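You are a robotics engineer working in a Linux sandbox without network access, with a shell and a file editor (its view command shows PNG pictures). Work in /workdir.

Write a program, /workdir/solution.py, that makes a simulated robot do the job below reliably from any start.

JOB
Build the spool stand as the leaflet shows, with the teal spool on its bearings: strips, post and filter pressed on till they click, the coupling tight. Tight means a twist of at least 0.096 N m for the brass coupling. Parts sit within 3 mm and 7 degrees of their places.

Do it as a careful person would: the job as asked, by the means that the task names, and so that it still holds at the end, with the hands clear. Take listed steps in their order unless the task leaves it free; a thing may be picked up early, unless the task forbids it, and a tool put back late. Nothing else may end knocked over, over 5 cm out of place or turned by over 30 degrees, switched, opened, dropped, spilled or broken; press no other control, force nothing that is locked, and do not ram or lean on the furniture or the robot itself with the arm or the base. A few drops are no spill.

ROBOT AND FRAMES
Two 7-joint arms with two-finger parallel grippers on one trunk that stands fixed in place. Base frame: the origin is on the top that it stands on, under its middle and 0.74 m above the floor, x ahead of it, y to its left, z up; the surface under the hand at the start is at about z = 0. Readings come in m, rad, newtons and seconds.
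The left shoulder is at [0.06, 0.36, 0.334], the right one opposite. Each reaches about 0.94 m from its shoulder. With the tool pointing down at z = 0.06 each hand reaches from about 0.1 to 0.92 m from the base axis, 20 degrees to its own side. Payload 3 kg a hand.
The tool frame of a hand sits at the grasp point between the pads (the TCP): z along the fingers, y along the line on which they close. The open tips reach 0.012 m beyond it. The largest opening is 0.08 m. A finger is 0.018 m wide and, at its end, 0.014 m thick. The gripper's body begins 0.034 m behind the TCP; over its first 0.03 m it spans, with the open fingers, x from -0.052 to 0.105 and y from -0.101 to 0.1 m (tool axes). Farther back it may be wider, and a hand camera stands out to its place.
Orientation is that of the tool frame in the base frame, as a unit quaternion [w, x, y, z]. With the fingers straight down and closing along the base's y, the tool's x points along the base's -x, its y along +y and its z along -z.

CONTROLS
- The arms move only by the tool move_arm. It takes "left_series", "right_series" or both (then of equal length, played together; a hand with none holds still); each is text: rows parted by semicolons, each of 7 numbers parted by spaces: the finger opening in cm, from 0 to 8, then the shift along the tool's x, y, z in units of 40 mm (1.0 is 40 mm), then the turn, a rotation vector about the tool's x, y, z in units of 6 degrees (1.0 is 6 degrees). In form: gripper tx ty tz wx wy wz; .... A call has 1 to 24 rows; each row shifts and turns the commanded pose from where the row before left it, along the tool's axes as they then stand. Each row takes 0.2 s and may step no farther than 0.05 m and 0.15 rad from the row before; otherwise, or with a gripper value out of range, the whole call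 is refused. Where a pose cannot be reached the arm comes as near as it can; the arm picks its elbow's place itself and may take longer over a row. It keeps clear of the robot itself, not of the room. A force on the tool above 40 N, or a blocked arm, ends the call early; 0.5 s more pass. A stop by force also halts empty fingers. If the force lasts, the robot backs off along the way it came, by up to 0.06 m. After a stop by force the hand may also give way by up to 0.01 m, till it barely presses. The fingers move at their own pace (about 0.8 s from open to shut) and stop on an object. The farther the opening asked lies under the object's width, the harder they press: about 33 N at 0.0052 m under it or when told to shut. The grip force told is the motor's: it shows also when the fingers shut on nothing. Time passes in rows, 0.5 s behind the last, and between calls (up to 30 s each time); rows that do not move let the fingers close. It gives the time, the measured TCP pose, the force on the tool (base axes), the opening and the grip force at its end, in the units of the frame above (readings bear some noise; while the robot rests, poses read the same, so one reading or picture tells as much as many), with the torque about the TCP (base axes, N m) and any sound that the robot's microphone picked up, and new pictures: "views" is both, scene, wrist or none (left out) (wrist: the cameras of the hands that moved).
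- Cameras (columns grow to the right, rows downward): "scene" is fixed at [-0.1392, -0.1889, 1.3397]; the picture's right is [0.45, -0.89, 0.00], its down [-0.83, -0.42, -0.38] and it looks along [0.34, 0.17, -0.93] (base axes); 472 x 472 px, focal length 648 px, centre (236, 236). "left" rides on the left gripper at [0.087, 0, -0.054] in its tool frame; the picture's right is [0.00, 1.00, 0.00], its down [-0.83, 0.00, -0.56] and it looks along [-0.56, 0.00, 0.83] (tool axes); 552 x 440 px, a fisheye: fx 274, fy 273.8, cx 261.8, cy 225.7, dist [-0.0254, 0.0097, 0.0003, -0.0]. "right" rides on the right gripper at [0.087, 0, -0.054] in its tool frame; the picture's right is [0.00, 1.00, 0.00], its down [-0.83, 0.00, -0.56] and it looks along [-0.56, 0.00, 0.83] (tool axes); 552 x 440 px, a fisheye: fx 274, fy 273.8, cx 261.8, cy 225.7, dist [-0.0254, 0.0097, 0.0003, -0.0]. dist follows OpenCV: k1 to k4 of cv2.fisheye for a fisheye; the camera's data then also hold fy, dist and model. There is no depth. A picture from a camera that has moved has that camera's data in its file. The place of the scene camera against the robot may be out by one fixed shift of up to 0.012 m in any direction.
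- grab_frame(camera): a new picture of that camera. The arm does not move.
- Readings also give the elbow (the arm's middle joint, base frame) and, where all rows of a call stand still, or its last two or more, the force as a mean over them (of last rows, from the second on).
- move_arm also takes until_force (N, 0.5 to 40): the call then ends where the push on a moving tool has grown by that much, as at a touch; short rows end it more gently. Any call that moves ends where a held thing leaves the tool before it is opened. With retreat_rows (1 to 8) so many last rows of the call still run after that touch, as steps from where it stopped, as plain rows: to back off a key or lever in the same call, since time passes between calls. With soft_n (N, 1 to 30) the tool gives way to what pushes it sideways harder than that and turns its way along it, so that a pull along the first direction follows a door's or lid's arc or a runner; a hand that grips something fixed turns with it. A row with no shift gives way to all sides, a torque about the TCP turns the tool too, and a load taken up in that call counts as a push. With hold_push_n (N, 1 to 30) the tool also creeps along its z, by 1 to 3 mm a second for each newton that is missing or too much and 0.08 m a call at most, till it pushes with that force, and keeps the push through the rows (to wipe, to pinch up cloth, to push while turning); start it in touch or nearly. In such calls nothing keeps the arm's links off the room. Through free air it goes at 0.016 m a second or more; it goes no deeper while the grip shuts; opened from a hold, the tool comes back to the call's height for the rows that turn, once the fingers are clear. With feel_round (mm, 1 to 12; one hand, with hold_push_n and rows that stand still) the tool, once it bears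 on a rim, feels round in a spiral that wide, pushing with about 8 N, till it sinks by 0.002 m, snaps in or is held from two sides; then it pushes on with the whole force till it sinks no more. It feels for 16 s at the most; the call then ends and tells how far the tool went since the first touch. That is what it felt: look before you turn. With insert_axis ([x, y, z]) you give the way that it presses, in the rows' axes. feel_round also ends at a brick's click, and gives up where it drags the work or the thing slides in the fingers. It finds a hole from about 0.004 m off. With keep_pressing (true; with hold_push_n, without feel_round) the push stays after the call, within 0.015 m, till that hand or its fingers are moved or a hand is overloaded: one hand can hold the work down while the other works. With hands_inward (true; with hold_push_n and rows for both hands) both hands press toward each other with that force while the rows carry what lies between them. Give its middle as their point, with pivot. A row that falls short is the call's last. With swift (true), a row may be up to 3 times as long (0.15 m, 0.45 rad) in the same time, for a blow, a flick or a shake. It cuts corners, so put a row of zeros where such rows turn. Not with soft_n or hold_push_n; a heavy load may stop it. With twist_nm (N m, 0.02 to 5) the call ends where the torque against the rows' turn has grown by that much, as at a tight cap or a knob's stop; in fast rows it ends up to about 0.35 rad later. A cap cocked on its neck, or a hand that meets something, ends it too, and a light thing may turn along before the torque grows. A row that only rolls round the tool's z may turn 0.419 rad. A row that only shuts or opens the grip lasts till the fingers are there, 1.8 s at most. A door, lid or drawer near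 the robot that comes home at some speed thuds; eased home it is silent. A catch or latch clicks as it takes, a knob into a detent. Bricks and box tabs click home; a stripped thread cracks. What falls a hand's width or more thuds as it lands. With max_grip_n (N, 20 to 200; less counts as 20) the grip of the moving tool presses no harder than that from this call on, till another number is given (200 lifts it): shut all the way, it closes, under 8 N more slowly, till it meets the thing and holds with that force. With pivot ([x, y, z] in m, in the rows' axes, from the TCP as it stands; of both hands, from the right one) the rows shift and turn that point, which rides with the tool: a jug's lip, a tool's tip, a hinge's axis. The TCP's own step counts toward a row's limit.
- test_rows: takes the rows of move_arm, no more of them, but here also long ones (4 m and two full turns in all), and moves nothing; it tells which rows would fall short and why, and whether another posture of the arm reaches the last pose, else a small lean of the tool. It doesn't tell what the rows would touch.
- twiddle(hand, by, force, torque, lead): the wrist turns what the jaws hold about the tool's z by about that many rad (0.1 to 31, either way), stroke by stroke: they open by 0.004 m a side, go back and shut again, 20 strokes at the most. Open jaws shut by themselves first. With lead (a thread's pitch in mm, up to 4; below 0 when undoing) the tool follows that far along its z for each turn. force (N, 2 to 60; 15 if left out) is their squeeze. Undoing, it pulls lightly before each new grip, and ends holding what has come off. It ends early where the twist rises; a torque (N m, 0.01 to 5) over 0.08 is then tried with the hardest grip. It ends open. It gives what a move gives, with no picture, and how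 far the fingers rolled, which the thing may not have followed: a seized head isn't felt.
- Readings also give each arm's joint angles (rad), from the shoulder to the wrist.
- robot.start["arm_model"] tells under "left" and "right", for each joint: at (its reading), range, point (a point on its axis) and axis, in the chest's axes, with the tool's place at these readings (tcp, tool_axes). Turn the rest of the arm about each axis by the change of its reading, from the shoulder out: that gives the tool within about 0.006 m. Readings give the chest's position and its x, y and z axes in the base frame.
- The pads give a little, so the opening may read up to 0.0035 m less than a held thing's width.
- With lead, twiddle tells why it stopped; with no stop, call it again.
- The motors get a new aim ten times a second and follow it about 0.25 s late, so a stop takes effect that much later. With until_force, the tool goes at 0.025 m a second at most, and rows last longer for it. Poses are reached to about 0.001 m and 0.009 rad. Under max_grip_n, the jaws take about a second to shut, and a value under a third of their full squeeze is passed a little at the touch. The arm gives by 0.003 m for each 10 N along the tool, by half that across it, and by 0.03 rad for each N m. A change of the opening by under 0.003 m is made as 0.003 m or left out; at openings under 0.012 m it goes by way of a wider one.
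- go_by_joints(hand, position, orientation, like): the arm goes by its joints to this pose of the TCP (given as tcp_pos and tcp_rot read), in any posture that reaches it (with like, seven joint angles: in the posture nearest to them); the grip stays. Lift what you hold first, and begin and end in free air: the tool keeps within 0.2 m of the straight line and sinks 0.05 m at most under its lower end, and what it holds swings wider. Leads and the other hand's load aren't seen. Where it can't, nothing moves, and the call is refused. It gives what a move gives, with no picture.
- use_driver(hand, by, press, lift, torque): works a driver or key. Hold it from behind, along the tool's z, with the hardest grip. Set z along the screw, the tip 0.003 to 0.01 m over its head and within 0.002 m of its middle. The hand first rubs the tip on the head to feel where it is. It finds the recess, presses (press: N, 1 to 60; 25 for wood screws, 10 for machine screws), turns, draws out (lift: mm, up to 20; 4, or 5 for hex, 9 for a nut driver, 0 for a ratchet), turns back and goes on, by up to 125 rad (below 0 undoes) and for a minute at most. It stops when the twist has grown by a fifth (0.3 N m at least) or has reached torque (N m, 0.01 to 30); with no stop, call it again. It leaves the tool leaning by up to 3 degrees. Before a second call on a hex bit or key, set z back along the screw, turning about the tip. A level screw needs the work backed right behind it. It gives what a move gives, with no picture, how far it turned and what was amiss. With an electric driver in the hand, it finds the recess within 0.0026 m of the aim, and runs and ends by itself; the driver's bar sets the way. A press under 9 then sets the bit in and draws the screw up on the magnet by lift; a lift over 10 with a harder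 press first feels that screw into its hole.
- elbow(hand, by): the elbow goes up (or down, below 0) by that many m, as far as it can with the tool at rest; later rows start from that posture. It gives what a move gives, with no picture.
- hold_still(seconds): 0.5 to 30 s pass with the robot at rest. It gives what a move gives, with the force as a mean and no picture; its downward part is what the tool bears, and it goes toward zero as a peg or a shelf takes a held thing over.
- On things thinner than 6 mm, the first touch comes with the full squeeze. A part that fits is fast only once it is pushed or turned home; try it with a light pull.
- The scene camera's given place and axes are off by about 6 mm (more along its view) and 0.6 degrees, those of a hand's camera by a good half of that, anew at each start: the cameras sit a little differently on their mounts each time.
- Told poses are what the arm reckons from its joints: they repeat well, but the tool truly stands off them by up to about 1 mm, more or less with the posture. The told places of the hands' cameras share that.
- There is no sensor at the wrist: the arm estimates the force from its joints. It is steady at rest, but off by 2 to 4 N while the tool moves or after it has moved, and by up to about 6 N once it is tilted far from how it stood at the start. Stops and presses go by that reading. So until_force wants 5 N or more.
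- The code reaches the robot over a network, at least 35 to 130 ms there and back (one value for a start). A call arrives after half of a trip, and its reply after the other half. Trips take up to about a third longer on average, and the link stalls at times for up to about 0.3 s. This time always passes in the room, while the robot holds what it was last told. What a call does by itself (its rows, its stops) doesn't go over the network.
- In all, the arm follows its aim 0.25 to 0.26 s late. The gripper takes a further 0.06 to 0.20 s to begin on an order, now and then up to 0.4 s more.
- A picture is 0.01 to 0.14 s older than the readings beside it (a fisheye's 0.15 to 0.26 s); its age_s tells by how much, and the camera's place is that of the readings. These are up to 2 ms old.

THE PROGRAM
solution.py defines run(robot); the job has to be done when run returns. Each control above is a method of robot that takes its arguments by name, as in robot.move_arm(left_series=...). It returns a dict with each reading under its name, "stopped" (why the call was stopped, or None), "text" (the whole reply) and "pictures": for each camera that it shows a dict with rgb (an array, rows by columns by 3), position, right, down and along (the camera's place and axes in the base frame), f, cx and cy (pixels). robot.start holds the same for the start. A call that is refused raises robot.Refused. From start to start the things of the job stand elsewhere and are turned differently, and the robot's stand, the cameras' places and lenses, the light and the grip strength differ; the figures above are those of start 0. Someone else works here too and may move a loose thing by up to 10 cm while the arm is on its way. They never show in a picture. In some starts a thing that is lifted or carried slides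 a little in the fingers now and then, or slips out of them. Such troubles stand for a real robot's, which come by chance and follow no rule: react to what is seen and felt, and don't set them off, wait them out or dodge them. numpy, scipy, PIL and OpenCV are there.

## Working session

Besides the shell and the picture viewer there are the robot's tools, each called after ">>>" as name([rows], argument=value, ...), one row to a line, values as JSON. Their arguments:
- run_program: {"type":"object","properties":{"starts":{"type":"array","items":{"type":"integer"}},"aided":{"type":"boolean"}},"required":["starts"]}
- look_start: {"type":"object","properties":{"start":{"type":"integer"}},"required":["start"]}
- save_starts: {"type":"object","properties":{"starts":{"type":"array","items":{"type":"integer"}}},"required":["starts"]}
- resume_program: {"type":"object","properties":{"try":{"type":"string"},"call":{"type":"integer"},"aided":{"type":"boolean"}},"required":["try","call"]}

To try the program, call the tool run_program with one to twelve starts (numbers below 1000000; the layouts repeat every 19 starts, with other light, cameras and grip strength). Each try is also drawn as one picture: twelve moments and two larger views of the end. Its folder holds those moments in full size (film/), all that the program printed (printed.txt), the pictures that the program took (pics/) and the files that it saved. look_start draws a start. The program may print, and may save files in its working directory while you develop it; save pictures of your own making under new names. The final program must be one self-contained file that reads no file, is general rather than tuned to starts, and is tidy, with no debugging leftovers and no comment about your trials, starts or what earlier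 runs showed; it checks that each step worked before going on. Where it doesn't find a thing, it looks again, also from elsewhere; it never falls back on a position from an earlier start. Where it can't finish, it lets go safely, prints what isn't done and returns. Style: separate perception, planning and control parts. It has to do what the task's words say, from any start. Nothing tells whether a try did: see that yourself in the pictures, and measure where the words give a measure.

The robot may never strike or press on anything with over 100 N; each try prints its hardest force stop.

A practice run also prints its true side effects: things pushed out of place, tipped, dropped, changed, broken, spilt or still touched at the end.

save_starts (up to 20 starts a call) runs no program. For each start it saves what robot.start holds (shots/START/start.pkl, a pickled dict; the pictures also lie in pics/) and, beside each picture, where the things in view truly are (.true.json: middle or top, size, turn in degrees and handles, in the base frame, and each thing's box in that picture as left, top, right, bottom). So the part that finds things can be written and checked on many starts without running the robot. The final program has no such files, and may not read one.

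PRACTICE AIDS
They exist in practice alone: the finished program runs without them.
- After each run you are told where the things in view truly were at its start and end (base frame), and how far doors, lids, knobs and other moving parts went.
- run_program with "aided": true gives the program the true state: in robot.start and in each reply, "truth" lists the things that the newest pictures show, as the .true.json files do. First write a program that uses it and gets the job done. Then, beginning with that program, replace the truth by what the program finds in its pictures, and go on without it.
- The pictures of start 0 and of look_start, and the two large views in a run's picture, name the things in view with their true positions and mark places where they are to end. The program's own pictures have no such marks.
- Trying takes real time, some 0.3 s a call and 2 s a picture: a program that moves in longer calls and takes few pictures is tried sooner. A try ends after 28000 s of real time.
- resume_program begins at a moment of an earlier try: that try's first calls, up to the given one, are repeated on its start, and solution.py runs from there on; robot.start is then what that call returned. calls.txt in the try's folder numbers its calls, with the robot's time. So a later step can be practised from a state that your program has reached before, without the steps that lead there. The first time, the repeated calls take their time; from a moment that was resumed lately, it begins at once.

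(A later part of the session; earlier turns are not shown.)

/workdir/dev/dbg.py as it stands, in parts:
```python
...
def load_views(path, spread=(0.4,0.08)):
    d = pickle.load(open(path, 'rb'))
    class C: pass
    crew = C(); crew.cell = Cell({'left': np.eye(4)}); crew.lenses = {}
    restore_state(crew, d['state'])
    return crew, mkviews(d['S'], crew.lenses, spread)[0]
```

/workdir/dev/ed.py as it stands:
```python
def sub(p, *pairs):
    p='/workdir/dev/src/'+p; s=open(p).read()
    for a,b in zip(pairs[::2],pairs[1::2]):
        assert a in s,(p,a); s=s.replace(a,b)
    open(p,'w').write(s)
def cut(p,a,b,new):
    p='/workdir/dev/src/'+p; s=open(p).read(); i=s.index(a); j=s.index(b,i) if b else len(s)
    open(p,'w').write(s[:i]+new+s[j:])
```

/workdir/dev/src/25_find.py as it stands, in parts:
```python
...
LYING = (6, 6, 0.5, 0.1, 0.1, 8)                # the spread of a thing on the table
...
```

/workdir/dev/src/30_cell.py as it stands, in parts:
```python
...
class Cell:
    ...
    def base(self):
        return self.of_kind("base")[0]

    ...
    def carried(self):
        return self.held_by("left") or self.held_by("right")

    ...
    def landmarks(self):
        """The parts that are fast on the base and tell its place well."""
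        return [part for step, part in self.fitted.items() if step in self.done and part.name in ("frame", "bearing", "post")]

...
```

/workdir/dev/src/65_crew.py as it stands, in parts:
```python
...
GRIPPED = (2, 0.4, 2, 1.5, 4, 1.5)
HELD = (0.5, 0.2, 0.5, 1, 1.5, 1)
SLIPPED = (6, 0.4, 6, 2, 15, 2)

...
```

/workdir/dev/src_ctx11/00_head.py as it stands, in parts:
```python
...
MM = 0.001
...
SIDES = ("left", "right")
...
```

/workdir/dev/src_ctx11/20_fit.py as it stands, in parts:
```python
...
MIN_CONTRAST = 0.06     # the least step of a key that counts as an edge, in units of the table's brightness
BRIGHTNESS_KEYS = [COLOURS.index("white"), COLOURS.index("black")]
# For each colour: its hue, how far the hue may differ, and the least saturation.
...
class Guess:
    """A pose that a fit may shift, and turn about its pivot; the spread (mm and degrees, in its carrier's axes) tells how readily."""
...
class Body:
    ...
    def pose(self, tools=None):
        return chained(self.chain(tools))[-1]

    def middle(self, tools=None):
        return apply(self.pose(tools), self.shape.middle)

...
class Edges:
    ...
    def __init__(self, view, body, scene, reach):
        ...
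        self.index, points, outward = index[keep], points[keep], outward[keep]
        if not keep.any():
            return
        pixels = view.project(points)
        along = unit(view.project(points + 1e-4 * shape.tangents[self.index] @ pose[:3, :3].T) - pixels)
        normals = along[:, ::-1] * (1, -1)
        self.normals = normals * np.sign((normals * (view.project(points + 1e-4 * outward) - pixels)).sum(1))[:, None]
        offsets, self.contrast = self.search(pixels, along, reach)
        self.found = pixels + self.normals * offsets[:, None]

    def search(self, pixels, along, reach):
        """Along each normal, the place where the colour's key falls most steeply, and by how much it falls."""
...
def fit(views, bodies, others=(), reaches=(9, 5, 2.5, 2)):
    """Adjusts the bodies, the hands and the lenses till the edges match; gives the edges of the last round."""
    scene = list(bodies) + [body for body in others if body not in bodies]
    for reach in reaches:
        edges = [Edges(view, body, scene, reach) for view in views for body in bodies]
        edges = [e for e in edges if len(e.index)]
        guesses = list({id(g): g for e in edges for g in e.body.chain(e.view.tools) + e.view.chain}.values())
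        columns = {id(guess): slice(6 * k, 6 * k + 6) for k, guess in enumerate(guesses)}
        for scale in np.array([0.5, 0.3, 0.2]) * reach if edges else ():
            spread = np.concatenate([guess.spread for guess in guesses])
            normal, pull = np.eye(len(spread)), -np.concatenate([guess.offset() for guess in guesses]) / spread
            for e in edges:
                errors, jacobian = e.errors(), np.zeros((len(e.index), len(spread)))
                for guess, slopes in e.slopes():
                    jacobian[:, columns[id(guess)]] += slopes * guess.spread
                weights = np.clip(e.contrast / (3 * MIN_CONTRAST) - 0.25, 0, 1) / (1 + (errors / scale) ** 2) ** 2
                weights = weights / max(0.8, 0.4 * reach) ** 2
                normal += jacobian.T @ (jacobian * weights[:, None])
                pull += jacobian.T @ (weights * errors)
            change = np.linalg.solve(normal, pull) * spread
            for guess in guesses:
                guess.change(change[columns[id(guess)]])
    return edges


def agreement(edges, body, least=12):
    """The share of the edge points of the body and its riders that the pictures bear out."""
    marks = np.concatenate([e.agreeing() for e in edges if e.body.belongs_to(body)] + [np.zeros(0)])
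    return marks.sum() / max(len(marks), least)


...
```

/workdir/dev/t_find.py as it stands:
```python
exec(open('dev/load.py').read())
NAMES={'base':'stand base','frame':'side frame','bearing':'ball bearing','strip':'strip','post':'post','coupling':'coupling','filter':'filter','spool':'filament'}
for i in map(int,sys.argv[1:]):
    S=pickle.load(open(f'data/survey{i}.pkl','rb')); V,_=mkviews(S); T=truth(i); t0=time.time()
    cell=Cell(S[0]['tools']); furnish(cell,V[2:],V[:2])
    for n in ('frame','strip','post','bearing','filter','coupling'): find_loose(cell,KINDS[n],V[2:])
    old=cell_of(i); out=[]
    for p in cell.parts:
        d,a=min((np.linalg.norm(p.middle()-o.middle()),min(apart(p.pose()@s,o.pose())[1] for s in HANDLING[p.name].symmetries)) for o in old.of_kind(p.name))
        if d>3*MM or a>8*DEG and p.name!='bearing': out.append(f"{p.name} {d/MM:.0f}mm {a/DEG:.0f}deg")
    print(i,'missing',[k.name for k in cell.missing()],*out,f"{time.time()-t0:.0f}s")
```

View /workdir/tmp/a.png

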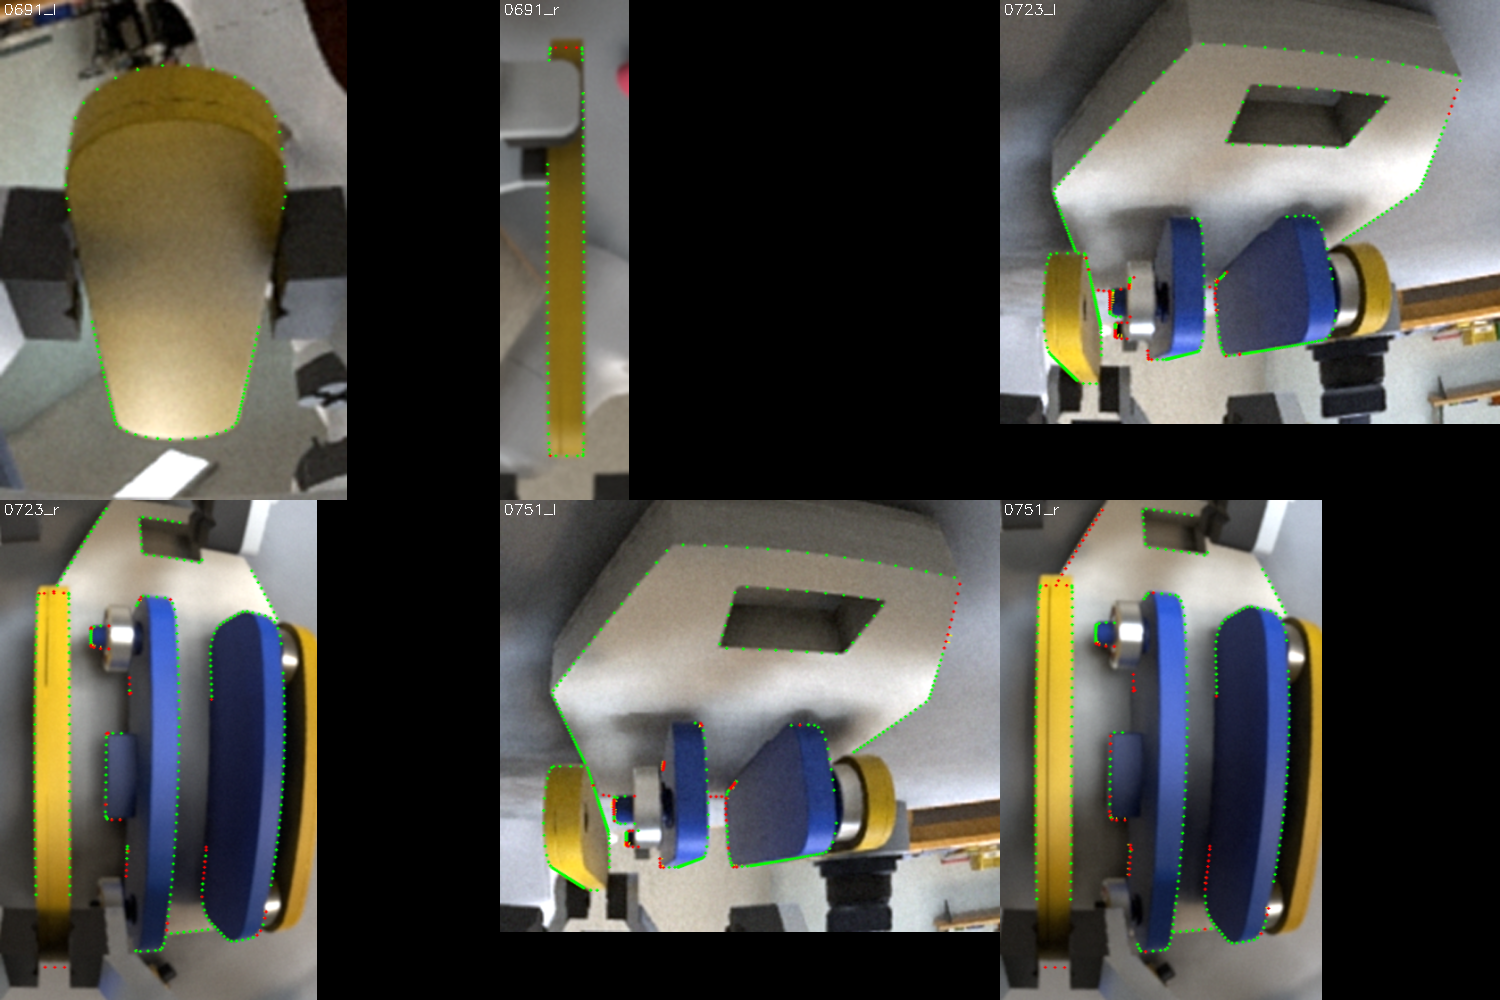

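```bash
cd /workdir; export OMP_NUM_THREADS=1 OPENBLAS_NUM_THREADS=1; cat > tmp/e.py <<'E'
exec(open('dev/ed.py').read())
sub('20_fit.py', '''                weights = weights / max(0.8, 0.4 * reach) ** 2
                normal += jacobian.T @ (jacobian * weights[:, None])
                pull += jacobian.T @ (weights * errors)
''', '''                weights = weights * e.rarity / max(0.8, 0.4 * reach) ** 2
                weighted = (jacobian - weights @ jacobian / (weights.sum() + EDGE_BIAS ** -2)) * weights[:, None]
                normal += weighted.T @ jacobian
                pull += weighted.T @ errors
''', '''        self.found = pixels + self.normals * offsets[:, None]
''', '''        self.found = pixels + self.normals * offsets[:, None]
        self.rarity = (0.1 + 1.8 * ((self.normals @ self.normals.T) ** 2).mean(1)) ** -RARE
''', '''BRIGHTNESS_KEYS =''', '''EDGE_BIAS = 0.3         # by how many pixels all edges of a body may seem to lie too far out or in
RARE = 0.5
BRIGHTNESS_KEYS =''')
E
python3 tmp/e.py; cat > dev/t_fits.py <<'E'
exec(open('dev/load.py').read())
NAMES = dict(base='stand base', frame='side frame', bearing='ball bearing', strip='cover strip', post='guide post', coupling='brass coupling', filter='dust filter', spool='teal')
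VAR=eval(sys.argv[1]); res={}
def err(p,T,tools):
    m=p.middle(tools); c=[np.array(t['centre']) for t in T if NAMES[p.name] in t['name']]
    return (m-min(c,key=lambda x:np.linalg.norm(x-m)))/MM if c else np.full(3,np.nan)
for f in sorted(sum((glob.glob(f'runs/{r}*/fits/*.pkl') for r in sys.argv[2:]),[])):
    d=pickle.load(open(f,'rb'))
    if len(d['S'])!=2 or not d['truth'] or d['S'][0]['side']==d['S'][1]['side']: continue
    if not any(c in SIDES for _,c,_,_ in d['state']['parts']): continue
    crew,V=load_views(f); c=crew.cell; p=c.carried(); p0,b0=p.place.pose,c.base.pose()
    near=np.linalg.norm(p.middle(V[0].tools)-c.base.middle())<0.15 and p.middle(V[0].tools)[2]<0.15 or p.name=='spool'
    marks=[(l,l.place.pose) for l in c.landmarks()]
    for var in VAR:
        EDGE_BIAS,RARE=var
        tools={s:Guess(t.prior,(0,0) if s==p.carrier else (1.2,0.15)) for s,t in V[0].tools.items()}
        for v in V: v.tools=tools
        p.place=Guess(p0,GRIPPED); c.base.place=Guess(b0,LYING)
        for l,P in marks: l.place.pose=P
        e=fit(V,[c.base,*c.landmarks(),p] if near else [p],c.parts)
        if agreement(e,p)<0.5: E=np.full(3,np.nan)
        else: E=err(p,d['truth'],tools)-(err(c.base,d['truth'],tools) if near else 0)
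        res.setdefault((p.name,near),{}).setdefault(f,[]).append(E)
for k,r in sorted(res.items()):
    A=np.array(list(r.values())); ok=(np.linalg.norm(A,axis=2)<8).all(1); N=np.linalg.norm(A[ok],axis=2)
    print(k,ok.sum(),'of',len(ok),'rms',np.sqrt((N**2).mean(0)).round(2),'p90',np.percentile(N,90,axis=0).round(1))
E
(python3 dev/t_fits.py "[(1e-4,0),(.3,0),(1e-4,.5),(.3,.5),(.3,1),(.6,.5)]" 073_start20 073_start22 071_start17 071_start9 > tmp/o1.txt 2>&1 &  python3 dev/t_fits.py "[(1e-4,0),(.3,0),(1e-4,.5),(.3,.5),(.3,1),(.6,.5)]" 073_start28 071_start2 071_start7 > tmp/o2.txt 2>&1; wait); cat tmp/o1.txt; echo; cat tmp/o2.txt
```

```text
('bearing', False) 48 of 48 rms [0.93 0.89 0.93 0.89 0.89 0.89] p90 [1.4 1.3 1.4 1.3 1.3 1.3]
('bearing', np.True_) 76 of 78 rms [1.16 0.94 1.15 0.94 0.94 0.89] p90 [1.7 1.4 1.7 1.4 1.4 1.3]
('coupling', False) 9 of 9 rms [1.18 1.17 1.19 1.18 1.18 1.17] p90 [1.4 1.3 1.4 1.3 1.3 1.3]
('coupling', np.True_) 9 of 9 rms [1.1  0.97 1.07 0.97 0.96 0.9 ] p90 [1.4 1.3 1.3 1.3 1.3 1.2]
('filter', False) 12 of 12 rms [0.91 0.88 0.92 0.88 0.88 0.89] p90 [1.2 1.1 1.2 1.1 1.1 1.1]
('filter', np.True_) 3 of 3 rms [0.96 0.98 1.04 1.03 1.08 1.08] p90 [1.3 1.3 1.4 1.3 1.4 1.4]
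('frame', False) 24 of 24 rms [1.22 1.21 1.23 1.22 1.24 1.23] p90 [1.9 1.9 1.9 1.9 1.9 1.9]
('frame', np.True_) 16 of 16 rms [0.84 0.82 0.83 0.82 0.81 0.82] p90 [1.1 1.1 1.1 1.1 1.1 1.1]
('post', False) 12 of 12 rms [1.4  1.52 1.4  1.53 1.55 1.68] p90 [1.9 1.8 2.  1.8 1.9 1.9]
('post', np.True_) 8 of 8 rms [0.95 0.93 0.93 0.91 0.89 0.91] p90 [1.4 1.3 1.4 1.2 1.2 1.2]
('spool', True) 6 of 6 rms [1.28 1.11 1.09 1.11 1.09 1.15] p90 [1.8 1.5 1.4 1.4 1.4 1.5]
('strip', False) 30 of 30 rms [1.12 0.99 1.09 0.99 1.01 1.01] p90 [1.7 1.4 1.6 1.4 1.5 1.5]
('strip', np.True_) 44 of 44 rms [1.75 1.62 1.21 1.13 1.   1.09] p90 [2.8 2.6 1.9 1.8 1.4 1.7]

('bearing', False) 36 of 36 rms [0.79 0.77 0.79 0.77 0.77 0.76] p90 [1.1 1.1 1.1 1.1 1.1 1.1]
('bearing', np.True_) 60 of 61 rms [1.   0.96 1.   0.95 0.95 0.95] p90 [1.3 1.2 1.3 1.2 1.2 1.3]
('coupling', False) 9 of 9 rms [0.99 0.8  0.97 0.79 0.78 0.71] p90 [1.2 1.  1.2 1.  1.  0.9]
('coupling', np.True_) 9 of 9 rms [0.92 0.93 0.93 0.91 0.89 0.88] p90 [1.2 1.3 1.2 1.2 1.2 1.2]
('filter', False) 12 of 12 rms [0.78 0.75 0.78 0.75 0.76 0.75] p90 [1.  1.1 1.  1.1 1.1 1.1]
('filter', np.True_) 3 of 3 rms [0.76 0.85 0.77 0.86 0.87 0.89] p90 [0.8 0.9 0.8 0.9 0.9 1. ]
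('frame', False) 18 of 18 rms [1.04 1.05 1.04 1.05 1.05 1.05] p90 [1.3 1.4 1.4 1.4 1.4 1.3]
('frame', np.True_) 12 of 12 rms [0.88 0.89 0.86 0.88 0.87 0.88] p90 [1.1 1.2 1.1 1.2 1.2 1.2]
('post', False) 9 of 9 rms [0.82 0.95 0.88 1.   1.05 1.1 ] p90 [1.1 1.2 1.3 1.4 1.5 1.5]
('post', np.True_) 6 of 6 rms [0.89 0.9  0.86 0.88 0.86 0.89] p90 [1.2 1.2 1.2 1.1 1.1 1.1]
('spool', True) 6 of 6 rms [1.35 1.28 1.36 1.28 1.3  1.2 ] p90 [1.7 1.7 1.8 1.7 1.8 1.6]
('strip', False) 18 of 18 rms [0.87 0.83 0.85 0.84 0.85 0.84] p90 [1.3 1.3 1.3 1.3 1.3 1.3]
('strip', np.True_) 18 of 18 rms [1.15 1.02 0.99 0.85 0.82 0.84] p90 [1.6 1.4 1.3 1.2 1.2 1.2]
```

```bash
cd /workdir; export OMP_NUM_THREADS=1 OPENBLAS_NUM_THREADS=1; cat > tmp/e.py <<'E'
exec(open('dev/ed.py').read())
sub('20_fit.py', "(0.1 + 1.8 * ((self.normals @ self.normals.T) ** 2).mean(1)) ** -RARE", "1 / (0.1 + 1.8 * ((self.normals @ self.normals.T) ** 2).mean(1))     # so that long sides do not outvote the ends",
"RARE = 0.5\n", "", "EDGE_BIAS = 0.3 ", "EDGE_BIAS = 0.4 ")
sub('65_crew.py', "SLIPPED = (6, 0.4, 6, 2, 15, 2)", "SLIPPED = (6, 1, 6, 2, 15, 6)")
E
python3 tmp/e.py; ls data/survey*.pkl | wc -l; (python3 dev/t_find.py 0 1 2 3 4 5 6 7 8 9 > tmp/o1.txt 2>&1 & python3 dev/t_find.py 10 11 12 13 14 15 16 17 18 > tmp/o2.txt 2>&1; wait); cat tmp/o1.txt tmp/o2.txt | cut -c1-150;  RUN=073_start22 S=450 N=4 python3 dev/fits.py 692 794
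```

```text
19
0 missing [] filter 3mm 175deg 9s
1 missing [] 11s
2 missing [] frame 4mm 0deg frame 3mm 0deg 11s
3 missing [] frame 5mm 0deg coupling 10mm 179deg 11s
4 missing [] strip 4mm 0deg 10s
5 missing [] filter 4mm 179deg coupling 4mm 66deg 9s
6 missing [] strip 11mm 1deg 11s
7 missing [] frame 4mm 0deg 11s
8 missing [] frame 4mm 0deg 11s
9 missing [] frame 5mm 0deg 13s
10 missing [] 11s
11 missing [] frame 4mm 0deg filter 5mm 180deg 11s
12 missing [] spool 4mm 0deg filter 11mm 3deg 12s
13 missing [] frame 5mm 0deg filter 4mm 179deg 11s
14 missing [] frame 3mm 0deg 10s
15 missing [] filter 2mm 175deg 10s
16 missing [] frame 4mm 0deg frame 6mm 0deg 10s
17 missing [] strip 4mm 0deg strip 3mm 0deg filter 5mm 176deg 10s
18 missing [] frame 3mm 0deg 10s
```

View /workdir/tmp/a.png

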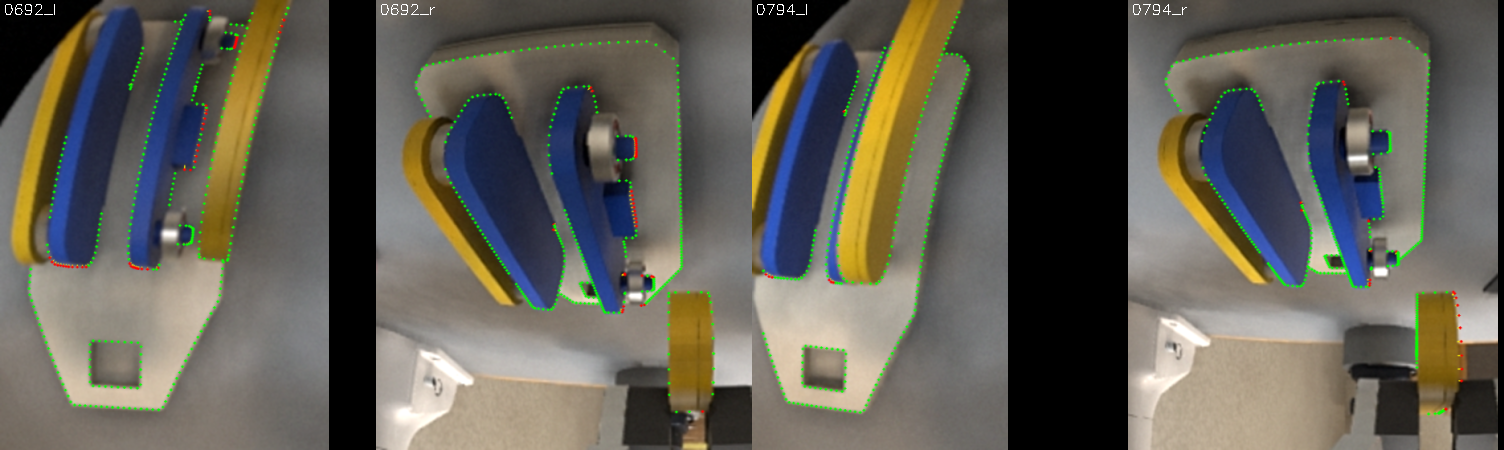

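```bash
cd /workdir; ls dev/src; wc -l dev/src/*; cat dev/src/50_plans*
```

```text
00_head.py
10_hand.py
15_shapes.py
16_kit.py
20_fit.py
25_find.py
30_cell.py
40_kin.py
45_grasps.py
50_plans.py
60_arm.py
65_crew.py
68_survey.py
70_skills.py
75_fitting.py
80_task.py
   172 dev/src/00_head.py
    27 dev/src/10_hand.py
    87 dev/src/15_shapes.py
    73 dev/src/16_kit.py
   268 dev/src/20_fit.py
   141 dev/src/25_find.py
   242 dev/src/30_cell.py
   458 dev/src/40_kin.py
   157 dev/src/45_grasps.py
   378 dev/src/50_plans.py
   128 dev/src/60_arm.py
    92 dev/src/65_crew.py
    85 dev/src/68_survey.py
   234 dev/src/70_skills.py
   290 dev/src/75_fitting.py
    89 dev/src/80_task.py
  2921 total
# ======================================================================================
# Planning: picking up, handing over and fitting
# ======================================================================================

PICK_HEIGHT = 0.065
HANDOVER_RUN = 0.055
PINCH_RUN = 0.045
PINCH_OPENING = 0.041


class Pick:
    """A way to come down on a part: the grasp is meant for the part turned by the symmetry."""

    def __init__(self, side, grasp, symmetry, line):
        self.side, self.grasp, self.symmetry, self.line, self.cost = side, grasp, symmetry, line, line.cost + grasp.risk


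class Fitting:
    """A way to bring a part to its seat, turned by the spin; where the other hand helps, with its line and its (frame, pinch)."""

    def __init__(self, cost, side, hold, spin, line, helping=None, pinch=None):
        self.cost, self.side, self.hold, self.spin, self.line = cost, side, hold, spin, line
        self.helping, self.pinch = helping, pinch


def cheapest(plans):
    return min((plan for plan in plans if plan), key=lambda plan: plan.cost, default=None)


def plan_pick(cell, kinematics, side, part, grasp, pose=None):
    """The easiest way to come down on the part, where it is or at that pose, with this grasp; or None."""
    clearance = Clearance(kinematics[side], grasp.opening, cell.obstacles([part]))
    plans = []
    for symmetry in HANDLING[part.name].symmetries:
        tool = (part.pose() if pose is None else pose) @ symmetry @ grasp.pose
        line = (tool @ turn(y=-grasp.tilt * DEG))[2, 2] < -0.88 and plan_line(clearance, [shift(z=PICK_HEIGHT) @ tool, tool])
        plans.append(line and Pick(side, grasp, symmetry, line))
    return cheapest(plans)


def all_picks(cell, kinematics, part, pose=None):
    handling = HANDLING[part.name]
    grasps = handling.holds + handling.picks + handling.spares
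    return filter(None, (plan_pick(cell, kinematics, side, part, grasp, pose) for grasp in grasps for side in SIDES))


def helping_lines(cell, kinematics, side, places):
    """The lines on which this hand can come to pinch frames at these ends, each with its frame and its grasp."""
    lines = {}
    for frame, end in places:
        for pinch in pinches(end):
            tool = frame.pose() @ pinch.pose
            clearance = Clearance(kinematics[side], pinch.opening, cell.obstacles(cell.rails()))
            for line in plan_lines(clearance, [tool @ shift(z=-PINCH_RUN), tool], tries=4, variety=0.4):
                lines[line] = frame, pinch
    return lines


def fitting_ways(seat, hold, in_part):
    """The tool poses with which a part can be fitted, for each symmetry that leaves the hand above it."""
    if seat.name == "strip":
        held = [seat.at(offset) @ pitched(hold) @ in_part for offset in seat.way]
        yield pitched(hold), held + [seat.carrier.pose() @ over_strip(hold, height, 16) for height in (27, -3)]
        return
    for symmetry in HANDLING[seat.name].symmetries:
        tools = [seat.at(offset) @ symmetry @ in_part for offset in seat.way]
        if (seat.at() @ symmetry @ hold.pose)[2, 2] < -0.75:
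            yield symmetry, tools + [tools[-1] @ turn(z=STROKE)] * (seat.name == "coupling")


def plan_fittings(cell, kinematics, seat, side, holds, part=None):
    """For each of the holds, the easiest way for this hand to fit a part. If the part is given, it is already in the hand."""
    fittings, helpers = [], {}
    for hold in holds:
        ways = fitting_ways(seat, hold, inverse(part.place.pose) if part else hold.pose)
        if seat.name == "strip":
            clearance = Clearance(kinematics[side], PINCH_OPENING, cell.obstacles(cell.rails()))
            places = ((seat.carrier, -strip_end(hold)),)
        else:
            clearance = Clearance(kinematics[side], hold.opening, cell.obstacles([cell.fitted.get(seat.step)]))
            places = tuple((cell.fitted["frame", s], -s) for s in (1, -1) if seat.name == "coupling")
        if not places:
            lines = [(symmetry, plan_line(clearance, tools), 2 * (1 + tools[0][2, 2])) for symmetry, tools in ways]
            fittings.append(cheapest(line and Fitting(line.cost + slant, side, hold, symmetry, line) for symmetry, line, slant in lines))
            continue
        lines = {line: symmetry for symmetry, tools in ways for line in plan_lines(clearance, tools, tries=4, variety=0.4)}
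        if lines and places not in helpers:
            helpers[places] = helping_lines(cell, kinematics, OTHER[side], places)
        both = lines and plan_together(list(lines), list(helpers[places]))
        if both:
            cost, line, helping = both
            fittings.append(Fitting(cost, side, hold, lines[line], line, helping, helpers[places][helping]))
    return sorted((fitting for fitting in fittings if fitting), key=lambda fitting: fitting.cost)


def all_fittings(cell, kinematics, seat):
    return [fitting for side in SIDES for fitting in plan_fittings(cell, kinematics, seat, side, HANDLING[seat.name].holds)]


def tightness(room):
    return 40 * max(0.025 - room, 0)


def plan_transfers(cell, kinematics, part, fittings, pose=None):
    """The ways to pick the part up for one of the fittings, as (cost, pick, fitting), the best first."""
    picks, plans = {}, []
    for fitting in fittings:
        ways = [(fitting.side, fitting.hold, 0.025)]
        ways += [(OTHER[fitting.side], grasp, room_between(grasp, fitting.hold)) for grasp in HANDLING[part.name].picks]
        for side, grasp, room in ways:
            if room and (side, grasp) not in picks:
                picks[side, grasp] = plan_pick(cell, kinematics, side, part, grasp, pose)
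            if room and picks[side, grasp]:
                plans.append((picks[side, grasp].cost + fitting.cost + tightness(room), picks[side, grasp], fitting))
    return sorted(plans, key=lambda plan: plan[0])


def plan_handover(cell, route, part, hold, wanted=12):
    """The route on to where the other hand is about to take a held part with that hold: low, and over bare table if possible."""
    giver, taker, clearances, rng = part.carrier, OTHER[part.carrier], route.clearances, route.rng
    air, things, found = clearances[giver].air, cell.obstacles(table=Boxes()), []
    middle = np.clip((0.35, 0.02, 0.2), air[0] + 0.08, air[1] - 0.08)
    for attempt in range(6000):
        place = middle + rng.normal(size=3) * (0.06, 0.09, 0.03) * (1 + attempt / 2000)
        pose = pose_of(Rotation.random(rng=rng).as_matrix(), place) @ shift(*-part.shape.middle)
        tools = {giver: pose @ inverse(part.place.pose), taker: pose @ hold.pose}
        if max(tool[2, 2] for tool in tools.values()) > attempt / 12000 - 0.3 or tools["left"][1, 2] > tools["right"][1, 2]:
            continue
        if (place != np.clip(place, *air)).any() or not all(len(clearances[s].kinematics.postures(tools[s], 0.3)) for s in SIDES):
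            continue
        away = {side: tool @ shift(z=-HANDOVER_RUN) for side, tool in tools.items()}
        giving = plan_line(clearances[giver], [away[giver], tools[giver]], tries=2)
        taking = giving and plan_line(clearances[taker].beside(clearances[giver], giving.last, True), [away[taker], tools[taker]], tries=2)
        if taking:
            cluttered = max(0.08 - things.distances(place[None] * (1, 1, 0)).min(), 0)
            cost = giving.cost + taking.cost + 5 * place[2] + 10 * cluttered + 2 * apart(route.tool(giver), tools[giver])[0]
            found.append((cost, (giver, giving.last, (0, 0, 0)), (taker, taking.first, -0.08 * tools[taker][:3, 2])))
        if len(found) >= wanted:
            break
    return first_of(route.gathered(*goals) for _, *goals in sorted(found, key=lambda plan: plan[0])[:4])


def viewpoints(target, distances, slants):
    """Tool poses whose camera has the target well in sight, from these distances and angles off the vertical."""
    for yaw, distance, slant, low in itertools.product(np.arange(18) * 20 * DEG, distances, slants, (-15, 0, 15)):
        tilt = 34 + low - slant
        tool = turn(z=yaw) @ DOWN @ turn(y=tilt * DEG)
        if -28 <= tilt <= 40:
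            yield shift(*target - apply(tool @ LENS @ turn(x=-low * DEG), (0, 0, distance))) @ tool


def plan_looks(clearance, tools, penalty, near):
    """Postures for those of the tool poses that can be reached, the easiest and least penalised first."""
    tools = np.array(list(tools))
    options = []
    for tool in tools[clearance.of_hand(tools) > 10 * MM]:
        postures = clearance.kinematics.postures(tool, 0.15)[:40:4]
        if len(postures):
            costs = penalty(tool) + clearance.kinematics.strain(postures) + 0.3 * np.linalg.norm(postures - near, axis=1)
            options.append((costs.min(), postures[np.argsort(costs)]))
    for _, postures in sorted(options, key=lambda option: option[0]):
        yield from postures[(clearance.of(postures) > (0.01, 0.025)).all(1)][:1]


def plan_watch(cell, route, fitting, seat):
    """The route on to where one hand is about to fit a part while the other sees the seat from another side."""
    def penalty(view):
        eye = (view @ LENS)[:3, 3]
        return 3 * abs(unit(eye - target) @ own) + 12 * np.linalg.norm(eye - target) + 5 * blinds.hide(eye, points).mean()

    line, shape, other = fitting.line, KINDS[seat.name].shape, OTHER[fitting.side]
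    target, points = apply(seat.at(), shape.middle), apply(seat.at(), shape.points[::max(1, len(shape.points) // 12)])
    tool = line.clearance.kinematics.tool(line.last)
    own = unit((tool @ LENS)[:3, 3] - target)
    blinds = sum((part.boxes() for part in cell.standing()), (PALM + WRIST).moved(tool))
    clearance = route.clearance(other, [line.first, *line.postures[::-3]])
    postures = plan_looks(clearance, viewpoints(target, (0.15, 0.19, 0.23, 0.28, 0.34, 0.4), (45, 55, 65)), penalty, route.joints[other])
    return first_of(route.gathered((fitting.side, line.first), (other, posture)) for posture in itertools.islice(postures, 0, 6, 3))


def plan_help(route, fitting):
    """The route on to where the helping hand is about to pinch its frame."""
    side, first = OTHER[fitting.side], fitting.helping.first
    return route.to(side, first, -0.04 * route.clearances[side].kinematics.tool(first)[:3, 2], make_way=False)


def plan_standby(route, fitting):
    """The route on to where one hand is about to fit a part and the other stands by, with a free way on to help."""
    line, other = fitting.line, OTHER[fitting.side]
    for above in (0.06, 0.06, 0.02, 0, 0):
        clearance = route.clearance(other, plan_run(route.clearances[fitting.side], line.first, (0, 0, above)) + list(line.postures[::3]))
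        posture = plan_escape(clearance, fitting.helping.first, route.rng, 0.035)[-1]
        gathered = clearance.of(posture).min() > 0 and route.gathered((fitting.side, line.first), (other, posture, (0, 0, 0)))
        if gathered and plan_help(gathered.through(fitting.side, line.postures[:len(line.postures) // 2]), fitting):
            return gathered
    return None


# ======================================================================================
# Planning: moving things on the table
# ======================================================================================

WORKPLACE = np.array([0.32, 0.08])      # where both arms work best
AT_EASE = 2.5                           # the cost up to which a fitting is easy
NUDGE_OPENING = 0.005
AWKWARD = 6.0                           # the cost from which a part is better laid elsewhere first


def free_places(cell, part, attitude, keep_off=Boxes(), middle=WORKPLACE):
    """Poses in which the part would lie in this attitude on a free piece of table, those near the middle first."""
    things, rest = cell.obstacles([part], Boxes()) + keep_off, part.kind.resting(attitude)
    spots = np.array(list(itertools.product(np.arange(0.2, 0.52, 0.03), np.arange(-0.18, cell.left_edge - 0.1, 0.03))))
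    for spot in spots[np.argsort(np.linalg.norm(spots - middle, axis=1))]:
        for spin in spins(8):
            pose = shift(*spot) @ spin @ rest
            if part.shape.boxes.moved(pose).gaps(things).min() > 0.025:
                yield pose


def plan_put_down(cell, kinematics, side, part, grasp, pose):
    tool = pose @ grasp.pose
    return plan_line(Clearance(kinematics[side], grasp.opening, cell.obstacles([part])), [shift(z=PICK_HEIGHT) @ tool, tool])


def swept(shape, start, goal):
    return sum((shape.boxes.moved(pose) for pose in between(start, goal, 0.015, 0.12)), Boxes())


def plan_slide(kinematics, things, part, goal, riders=()):
    """The easiest pick whose line goes on to slide the part, with those that ride on it, over the table to the goal; or None.

    A grasp that grips the part is preferred to one that only presses on it.
    """
    handling, plans = HANDLING[part.name], []
    for grasp, side, symmetry in itertools.product(handling.slides, SIDES, handling.symmetries):
        start, end = part.pose() @ symmetry @ grasp.pose, goal @ symmetry @ grasp.pose
        clearance = Clearance(kinematics[side], grasp.opening, things)
        wanted = grasp.width or not any(plan.grasp.width for plan in plans)
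        free = wanted and all(clearance.among(rider.boxes()).of_hand(start[None]) > 0 for rider in riders)
        line = free and plan_line(clearance, [shift(z=PICK_HEIGHT) @ start, start, end])
        plans += [Pick(side, grasp, symmetry, line)] if line else []
    return cheapest(plans)


def plan_shifting(cell, kinematics, part, cost_at, keep_off=Boxes(), wanted=5):
    """A way to bring the part elsewhere, to a pose whose cost_at is low: (cost, pick, pose), or None."""
    handling, start = HANDLING[part.name], part.pose()
    picks = sorted(all_picks(cell, kinematics, part), key=lambda pick: pick.cost)[:8]
    things, plans = cell.obstacles([part], Boxes()), []

    def lift_to(pose):
        for pick in picks:
            line = plan_put_down(cell, kinematics, pick.side, part, pick.grasp.settled, pose @ pick.symmetry)
            if line:
                return pick.cost + line.cost, pick
        return None

    def slide_to(pose):
        pick = plan_slide(kinematics, things + TABLE, part, pose)
        return pick and (pick.cost + 10 * apart(start, pose)[0], pick)

    for pose in itertools.islice(free_places(cell, part, pose_of(start[:3, :3]), keep_off, WORKPLACE if picks else start[:2, 3]), 400):
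        if picks or handling.slides and apart(start, pose)[1] < 1.6 and swept(part.shape, start, pose).gaps(things).min() > 3 * MM:
            cost = cost_at(pose)
            way = np.isfinite(cost) and (lift_to if picks else slide_to)(pose)
            plans += [(cost + way[0], way[1], pose)] if way else []
        if len(plans) >= wanted:
            break
    return min(plans, key=lambda plan: plan[0], default=None)


def ways_out(part, things):
    """Shifts that take a part clear of the things without driving it into them, the best first."""
    boxes, middle, ways = part.boxes(), part.middle(), []
    flat = part.shape.boxes.moved(shift(*middle[:2]) @ part.kind.resting(pose_of(part.pose()[:3, :3])))
    for spin, length in itertools.product(spins(16), (0.03, 0.05, 0.08)):
        way = length * spin[:3, 0]
        gaps = [boxes.moved(shift(*share * way)).gaps(things).min() for share in np.linspace(0, 1, 7)]
        if min(gaps) > min(gaps[0], 0) - 2 * MM:
            room = min(flat.moved(shift(*way)).gaps(things).min(), 0.035)
            ways.append((length - 4 * room + 2 * max(np.linalg.norm((middle + way)[:2] - WORKPLACE), 0.15), way))
    return [way for _, way in sorted(ways, key=lambda one: one[0])]


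def touches(part):
    """Tool poses with the shut finger tips on top of the part's main piece, each with a cost for how it slants or stands off."""
    for along in (0, 4, -4):
        core = part.shape.core + along * MM * Z
        above = apply(part.pose(), core) + 0.1 * Z
        depth = 0.1 * part.shape.hits(apply(inverse(part.pose()), above), core[None]).min()
        for spin, tilt, inset in itertools.product(spins(24), (0, -20, -30, -38, 25, 50, 60), (0, 3)) if depth < 0.11 else ():
            tool = shift(*above - depth * Z) @ spin @ DOWN @ turn(y=tilt * DEG) @ shift((9 - inset) * MM * np.sign(tilt), 0, -TIP)
            yield abs(tilt) / 30 + (abs(along) + inset) / 4, tool


def plan_nudge(cell, kinematics, part):
    """How to draw a part to a freer place with the finger tips on top of it: (side, line, touching pose, shift), or None."""
    things = cell.obstacles([part], Boxes())
    clearances = {side: Clearance(kinematics[side], NUDGE_OPENING, things + TABLE) for side in SIDES}
    reached = ((cost + line.cost, side, tool) for cost, tool in sorted(touches(part), key=lambda touch: touch[0]) for side in SIDES
               for line in itertools.islice(plan_lines(clearances[side], [shift(z=PICK_HEIGHT) @ tool, tool], tries=2), 1))
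    options = sorted(itertools.islice(reached, 60), key=lambda option: option[0])[:12]
    for way in ways_out(part, things + clearances["left"].feet.grown(0.03)):
        for _, side, tool in options:
            line = plan_line(clearances[side], [shift(z=PICK_HEIGHT) @ tool, tool, shift(*way) @ tool])
            if line:
                return side, line, tool, way
    return None


def plan_clearing(cell, kinematics, seat):
    """If loose parts keep the hands from the seat, a way to shift one of them: (part, pick, pose), or None."""
    loose = cell.movables()
    fitting = cheapest(all_fittings(cell.with_parts([part for part in cell.parts if part not in loose]), kinematics, seat))
    for part in loose if fitting else ():
        def cost_at(pose):
            boxes, lines = part.shape.boxes.moved(pose).grown(5 * MM), filter(None, (fitting.line, fitting.helping))
            return np.inf if any(line.clearance.among(boxes).of(line.postures).min() < 0 for line in lines) else 0

        shifting = cost_at(part.pose()) and plan_shifting(cell, kinematics, part, cost_at)
        if shifting:
            return part, *shifting[1:]
    return None


def plan_drag(cell, kinematics, wanted=8):
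    """If the base is badly placed for the work, where to drag it: (pick, pose, the parts in the way), or None."""
    def unease(pose):
        return sum(max(cost - AT_EASE, 0) + 0.2 * cost for cost in rehearse(cell, kinematics, pose))

    @functools.cache
    def in_the_way(index):
        """The loose parts that the base meets on its way to that goal; None if it meets anything else."""
        if BASE.boxes.moved(goals[index]).gaps(fixed).min() < 0.015:
            return None
        way = swept(BASE, start, goals[index])
        return [part for part in loose if way.gaps(part.boxes()).min() < 5 * MM] if way.gaps(fixed).min() > 3 * MM else None

    base, start, loose, riders = cell.base, cell.base.pose(), cell.movables(), list(cell.fitted.values())
    fixed = cell.obstacles([base, *loose, *riders], Boxes())
    grid = itertools.product(np.arange(0.26, 0.47, 0.02), np.arange(-0.04, max(start[1, 3] + 0.05, 0.2), 0.02), np.arange(-90, 91, 15))
    goals = [shift(x, y) @ turn(z=yaw * DEG + yaw_of(start)) for x, y, yaw in grid]
    efforts = np.array([np.dot(apart(start, goal), (3, 0.3)) for goal in goals])
    order = np.argsort(efforts + [8 * np.linalg.norm(goal[:2, 3] - WORKPLACE) for goal in goals])
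    best, plan, tried = unease(start), None, []
    for allowed in (0, 1, 2, 3):
        for index in order:
            if best < AT_EASE + 1.5 * allowed or len(tried) >= wanted * (allowed + 1):
                break
            goal, parts = goals[index], in_the_way(index)
            if parts is None or len(parts) != allowed or any(np.dot(apart(goal, other), (1, 0.07)) < 0.03 for other in tried):
                continue
            pick = plan_slide(kinematics, cell.obstacles([base, *parts, *riders]), base, goal, riders)
            if pick:
                tried.append(goal)
                cost = unease(goal) + efforts[index] + 0.2 * pick.cost + 1.5 * allowed + (not pick.grasp.width)
                if cost < best:
                    best, plan = cost, (pick, goal, parts)
    return plan


def stages(cell, base_pose):
    """For each step that is still to do, the stand as it will be by then with the base at that pose, and the step's seat."""
    model = cell.with_parts([Part(KINDS["base"], base_pose)] + cell.lying("spool"))
    for step in STEPS:
        seat = seat_of(model, step)
        if step not in cell.done:
            yield model, seat
        model = model.with_parts(model.parts + [Part(KINDS[seat.name], UPRIGHT)])
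        model.seat(model.parts[-1], seat)


def rehearse(cell, kinematics, base_pose):
    """For the steps that are still to do, what the easiest fitting would cost with the base at that pose."""
    for model, seat in stages(cell, base_pose):
        yield min((fitting.cost for fitting in all_fittings(model, kinematics, seat)), default=50)
```

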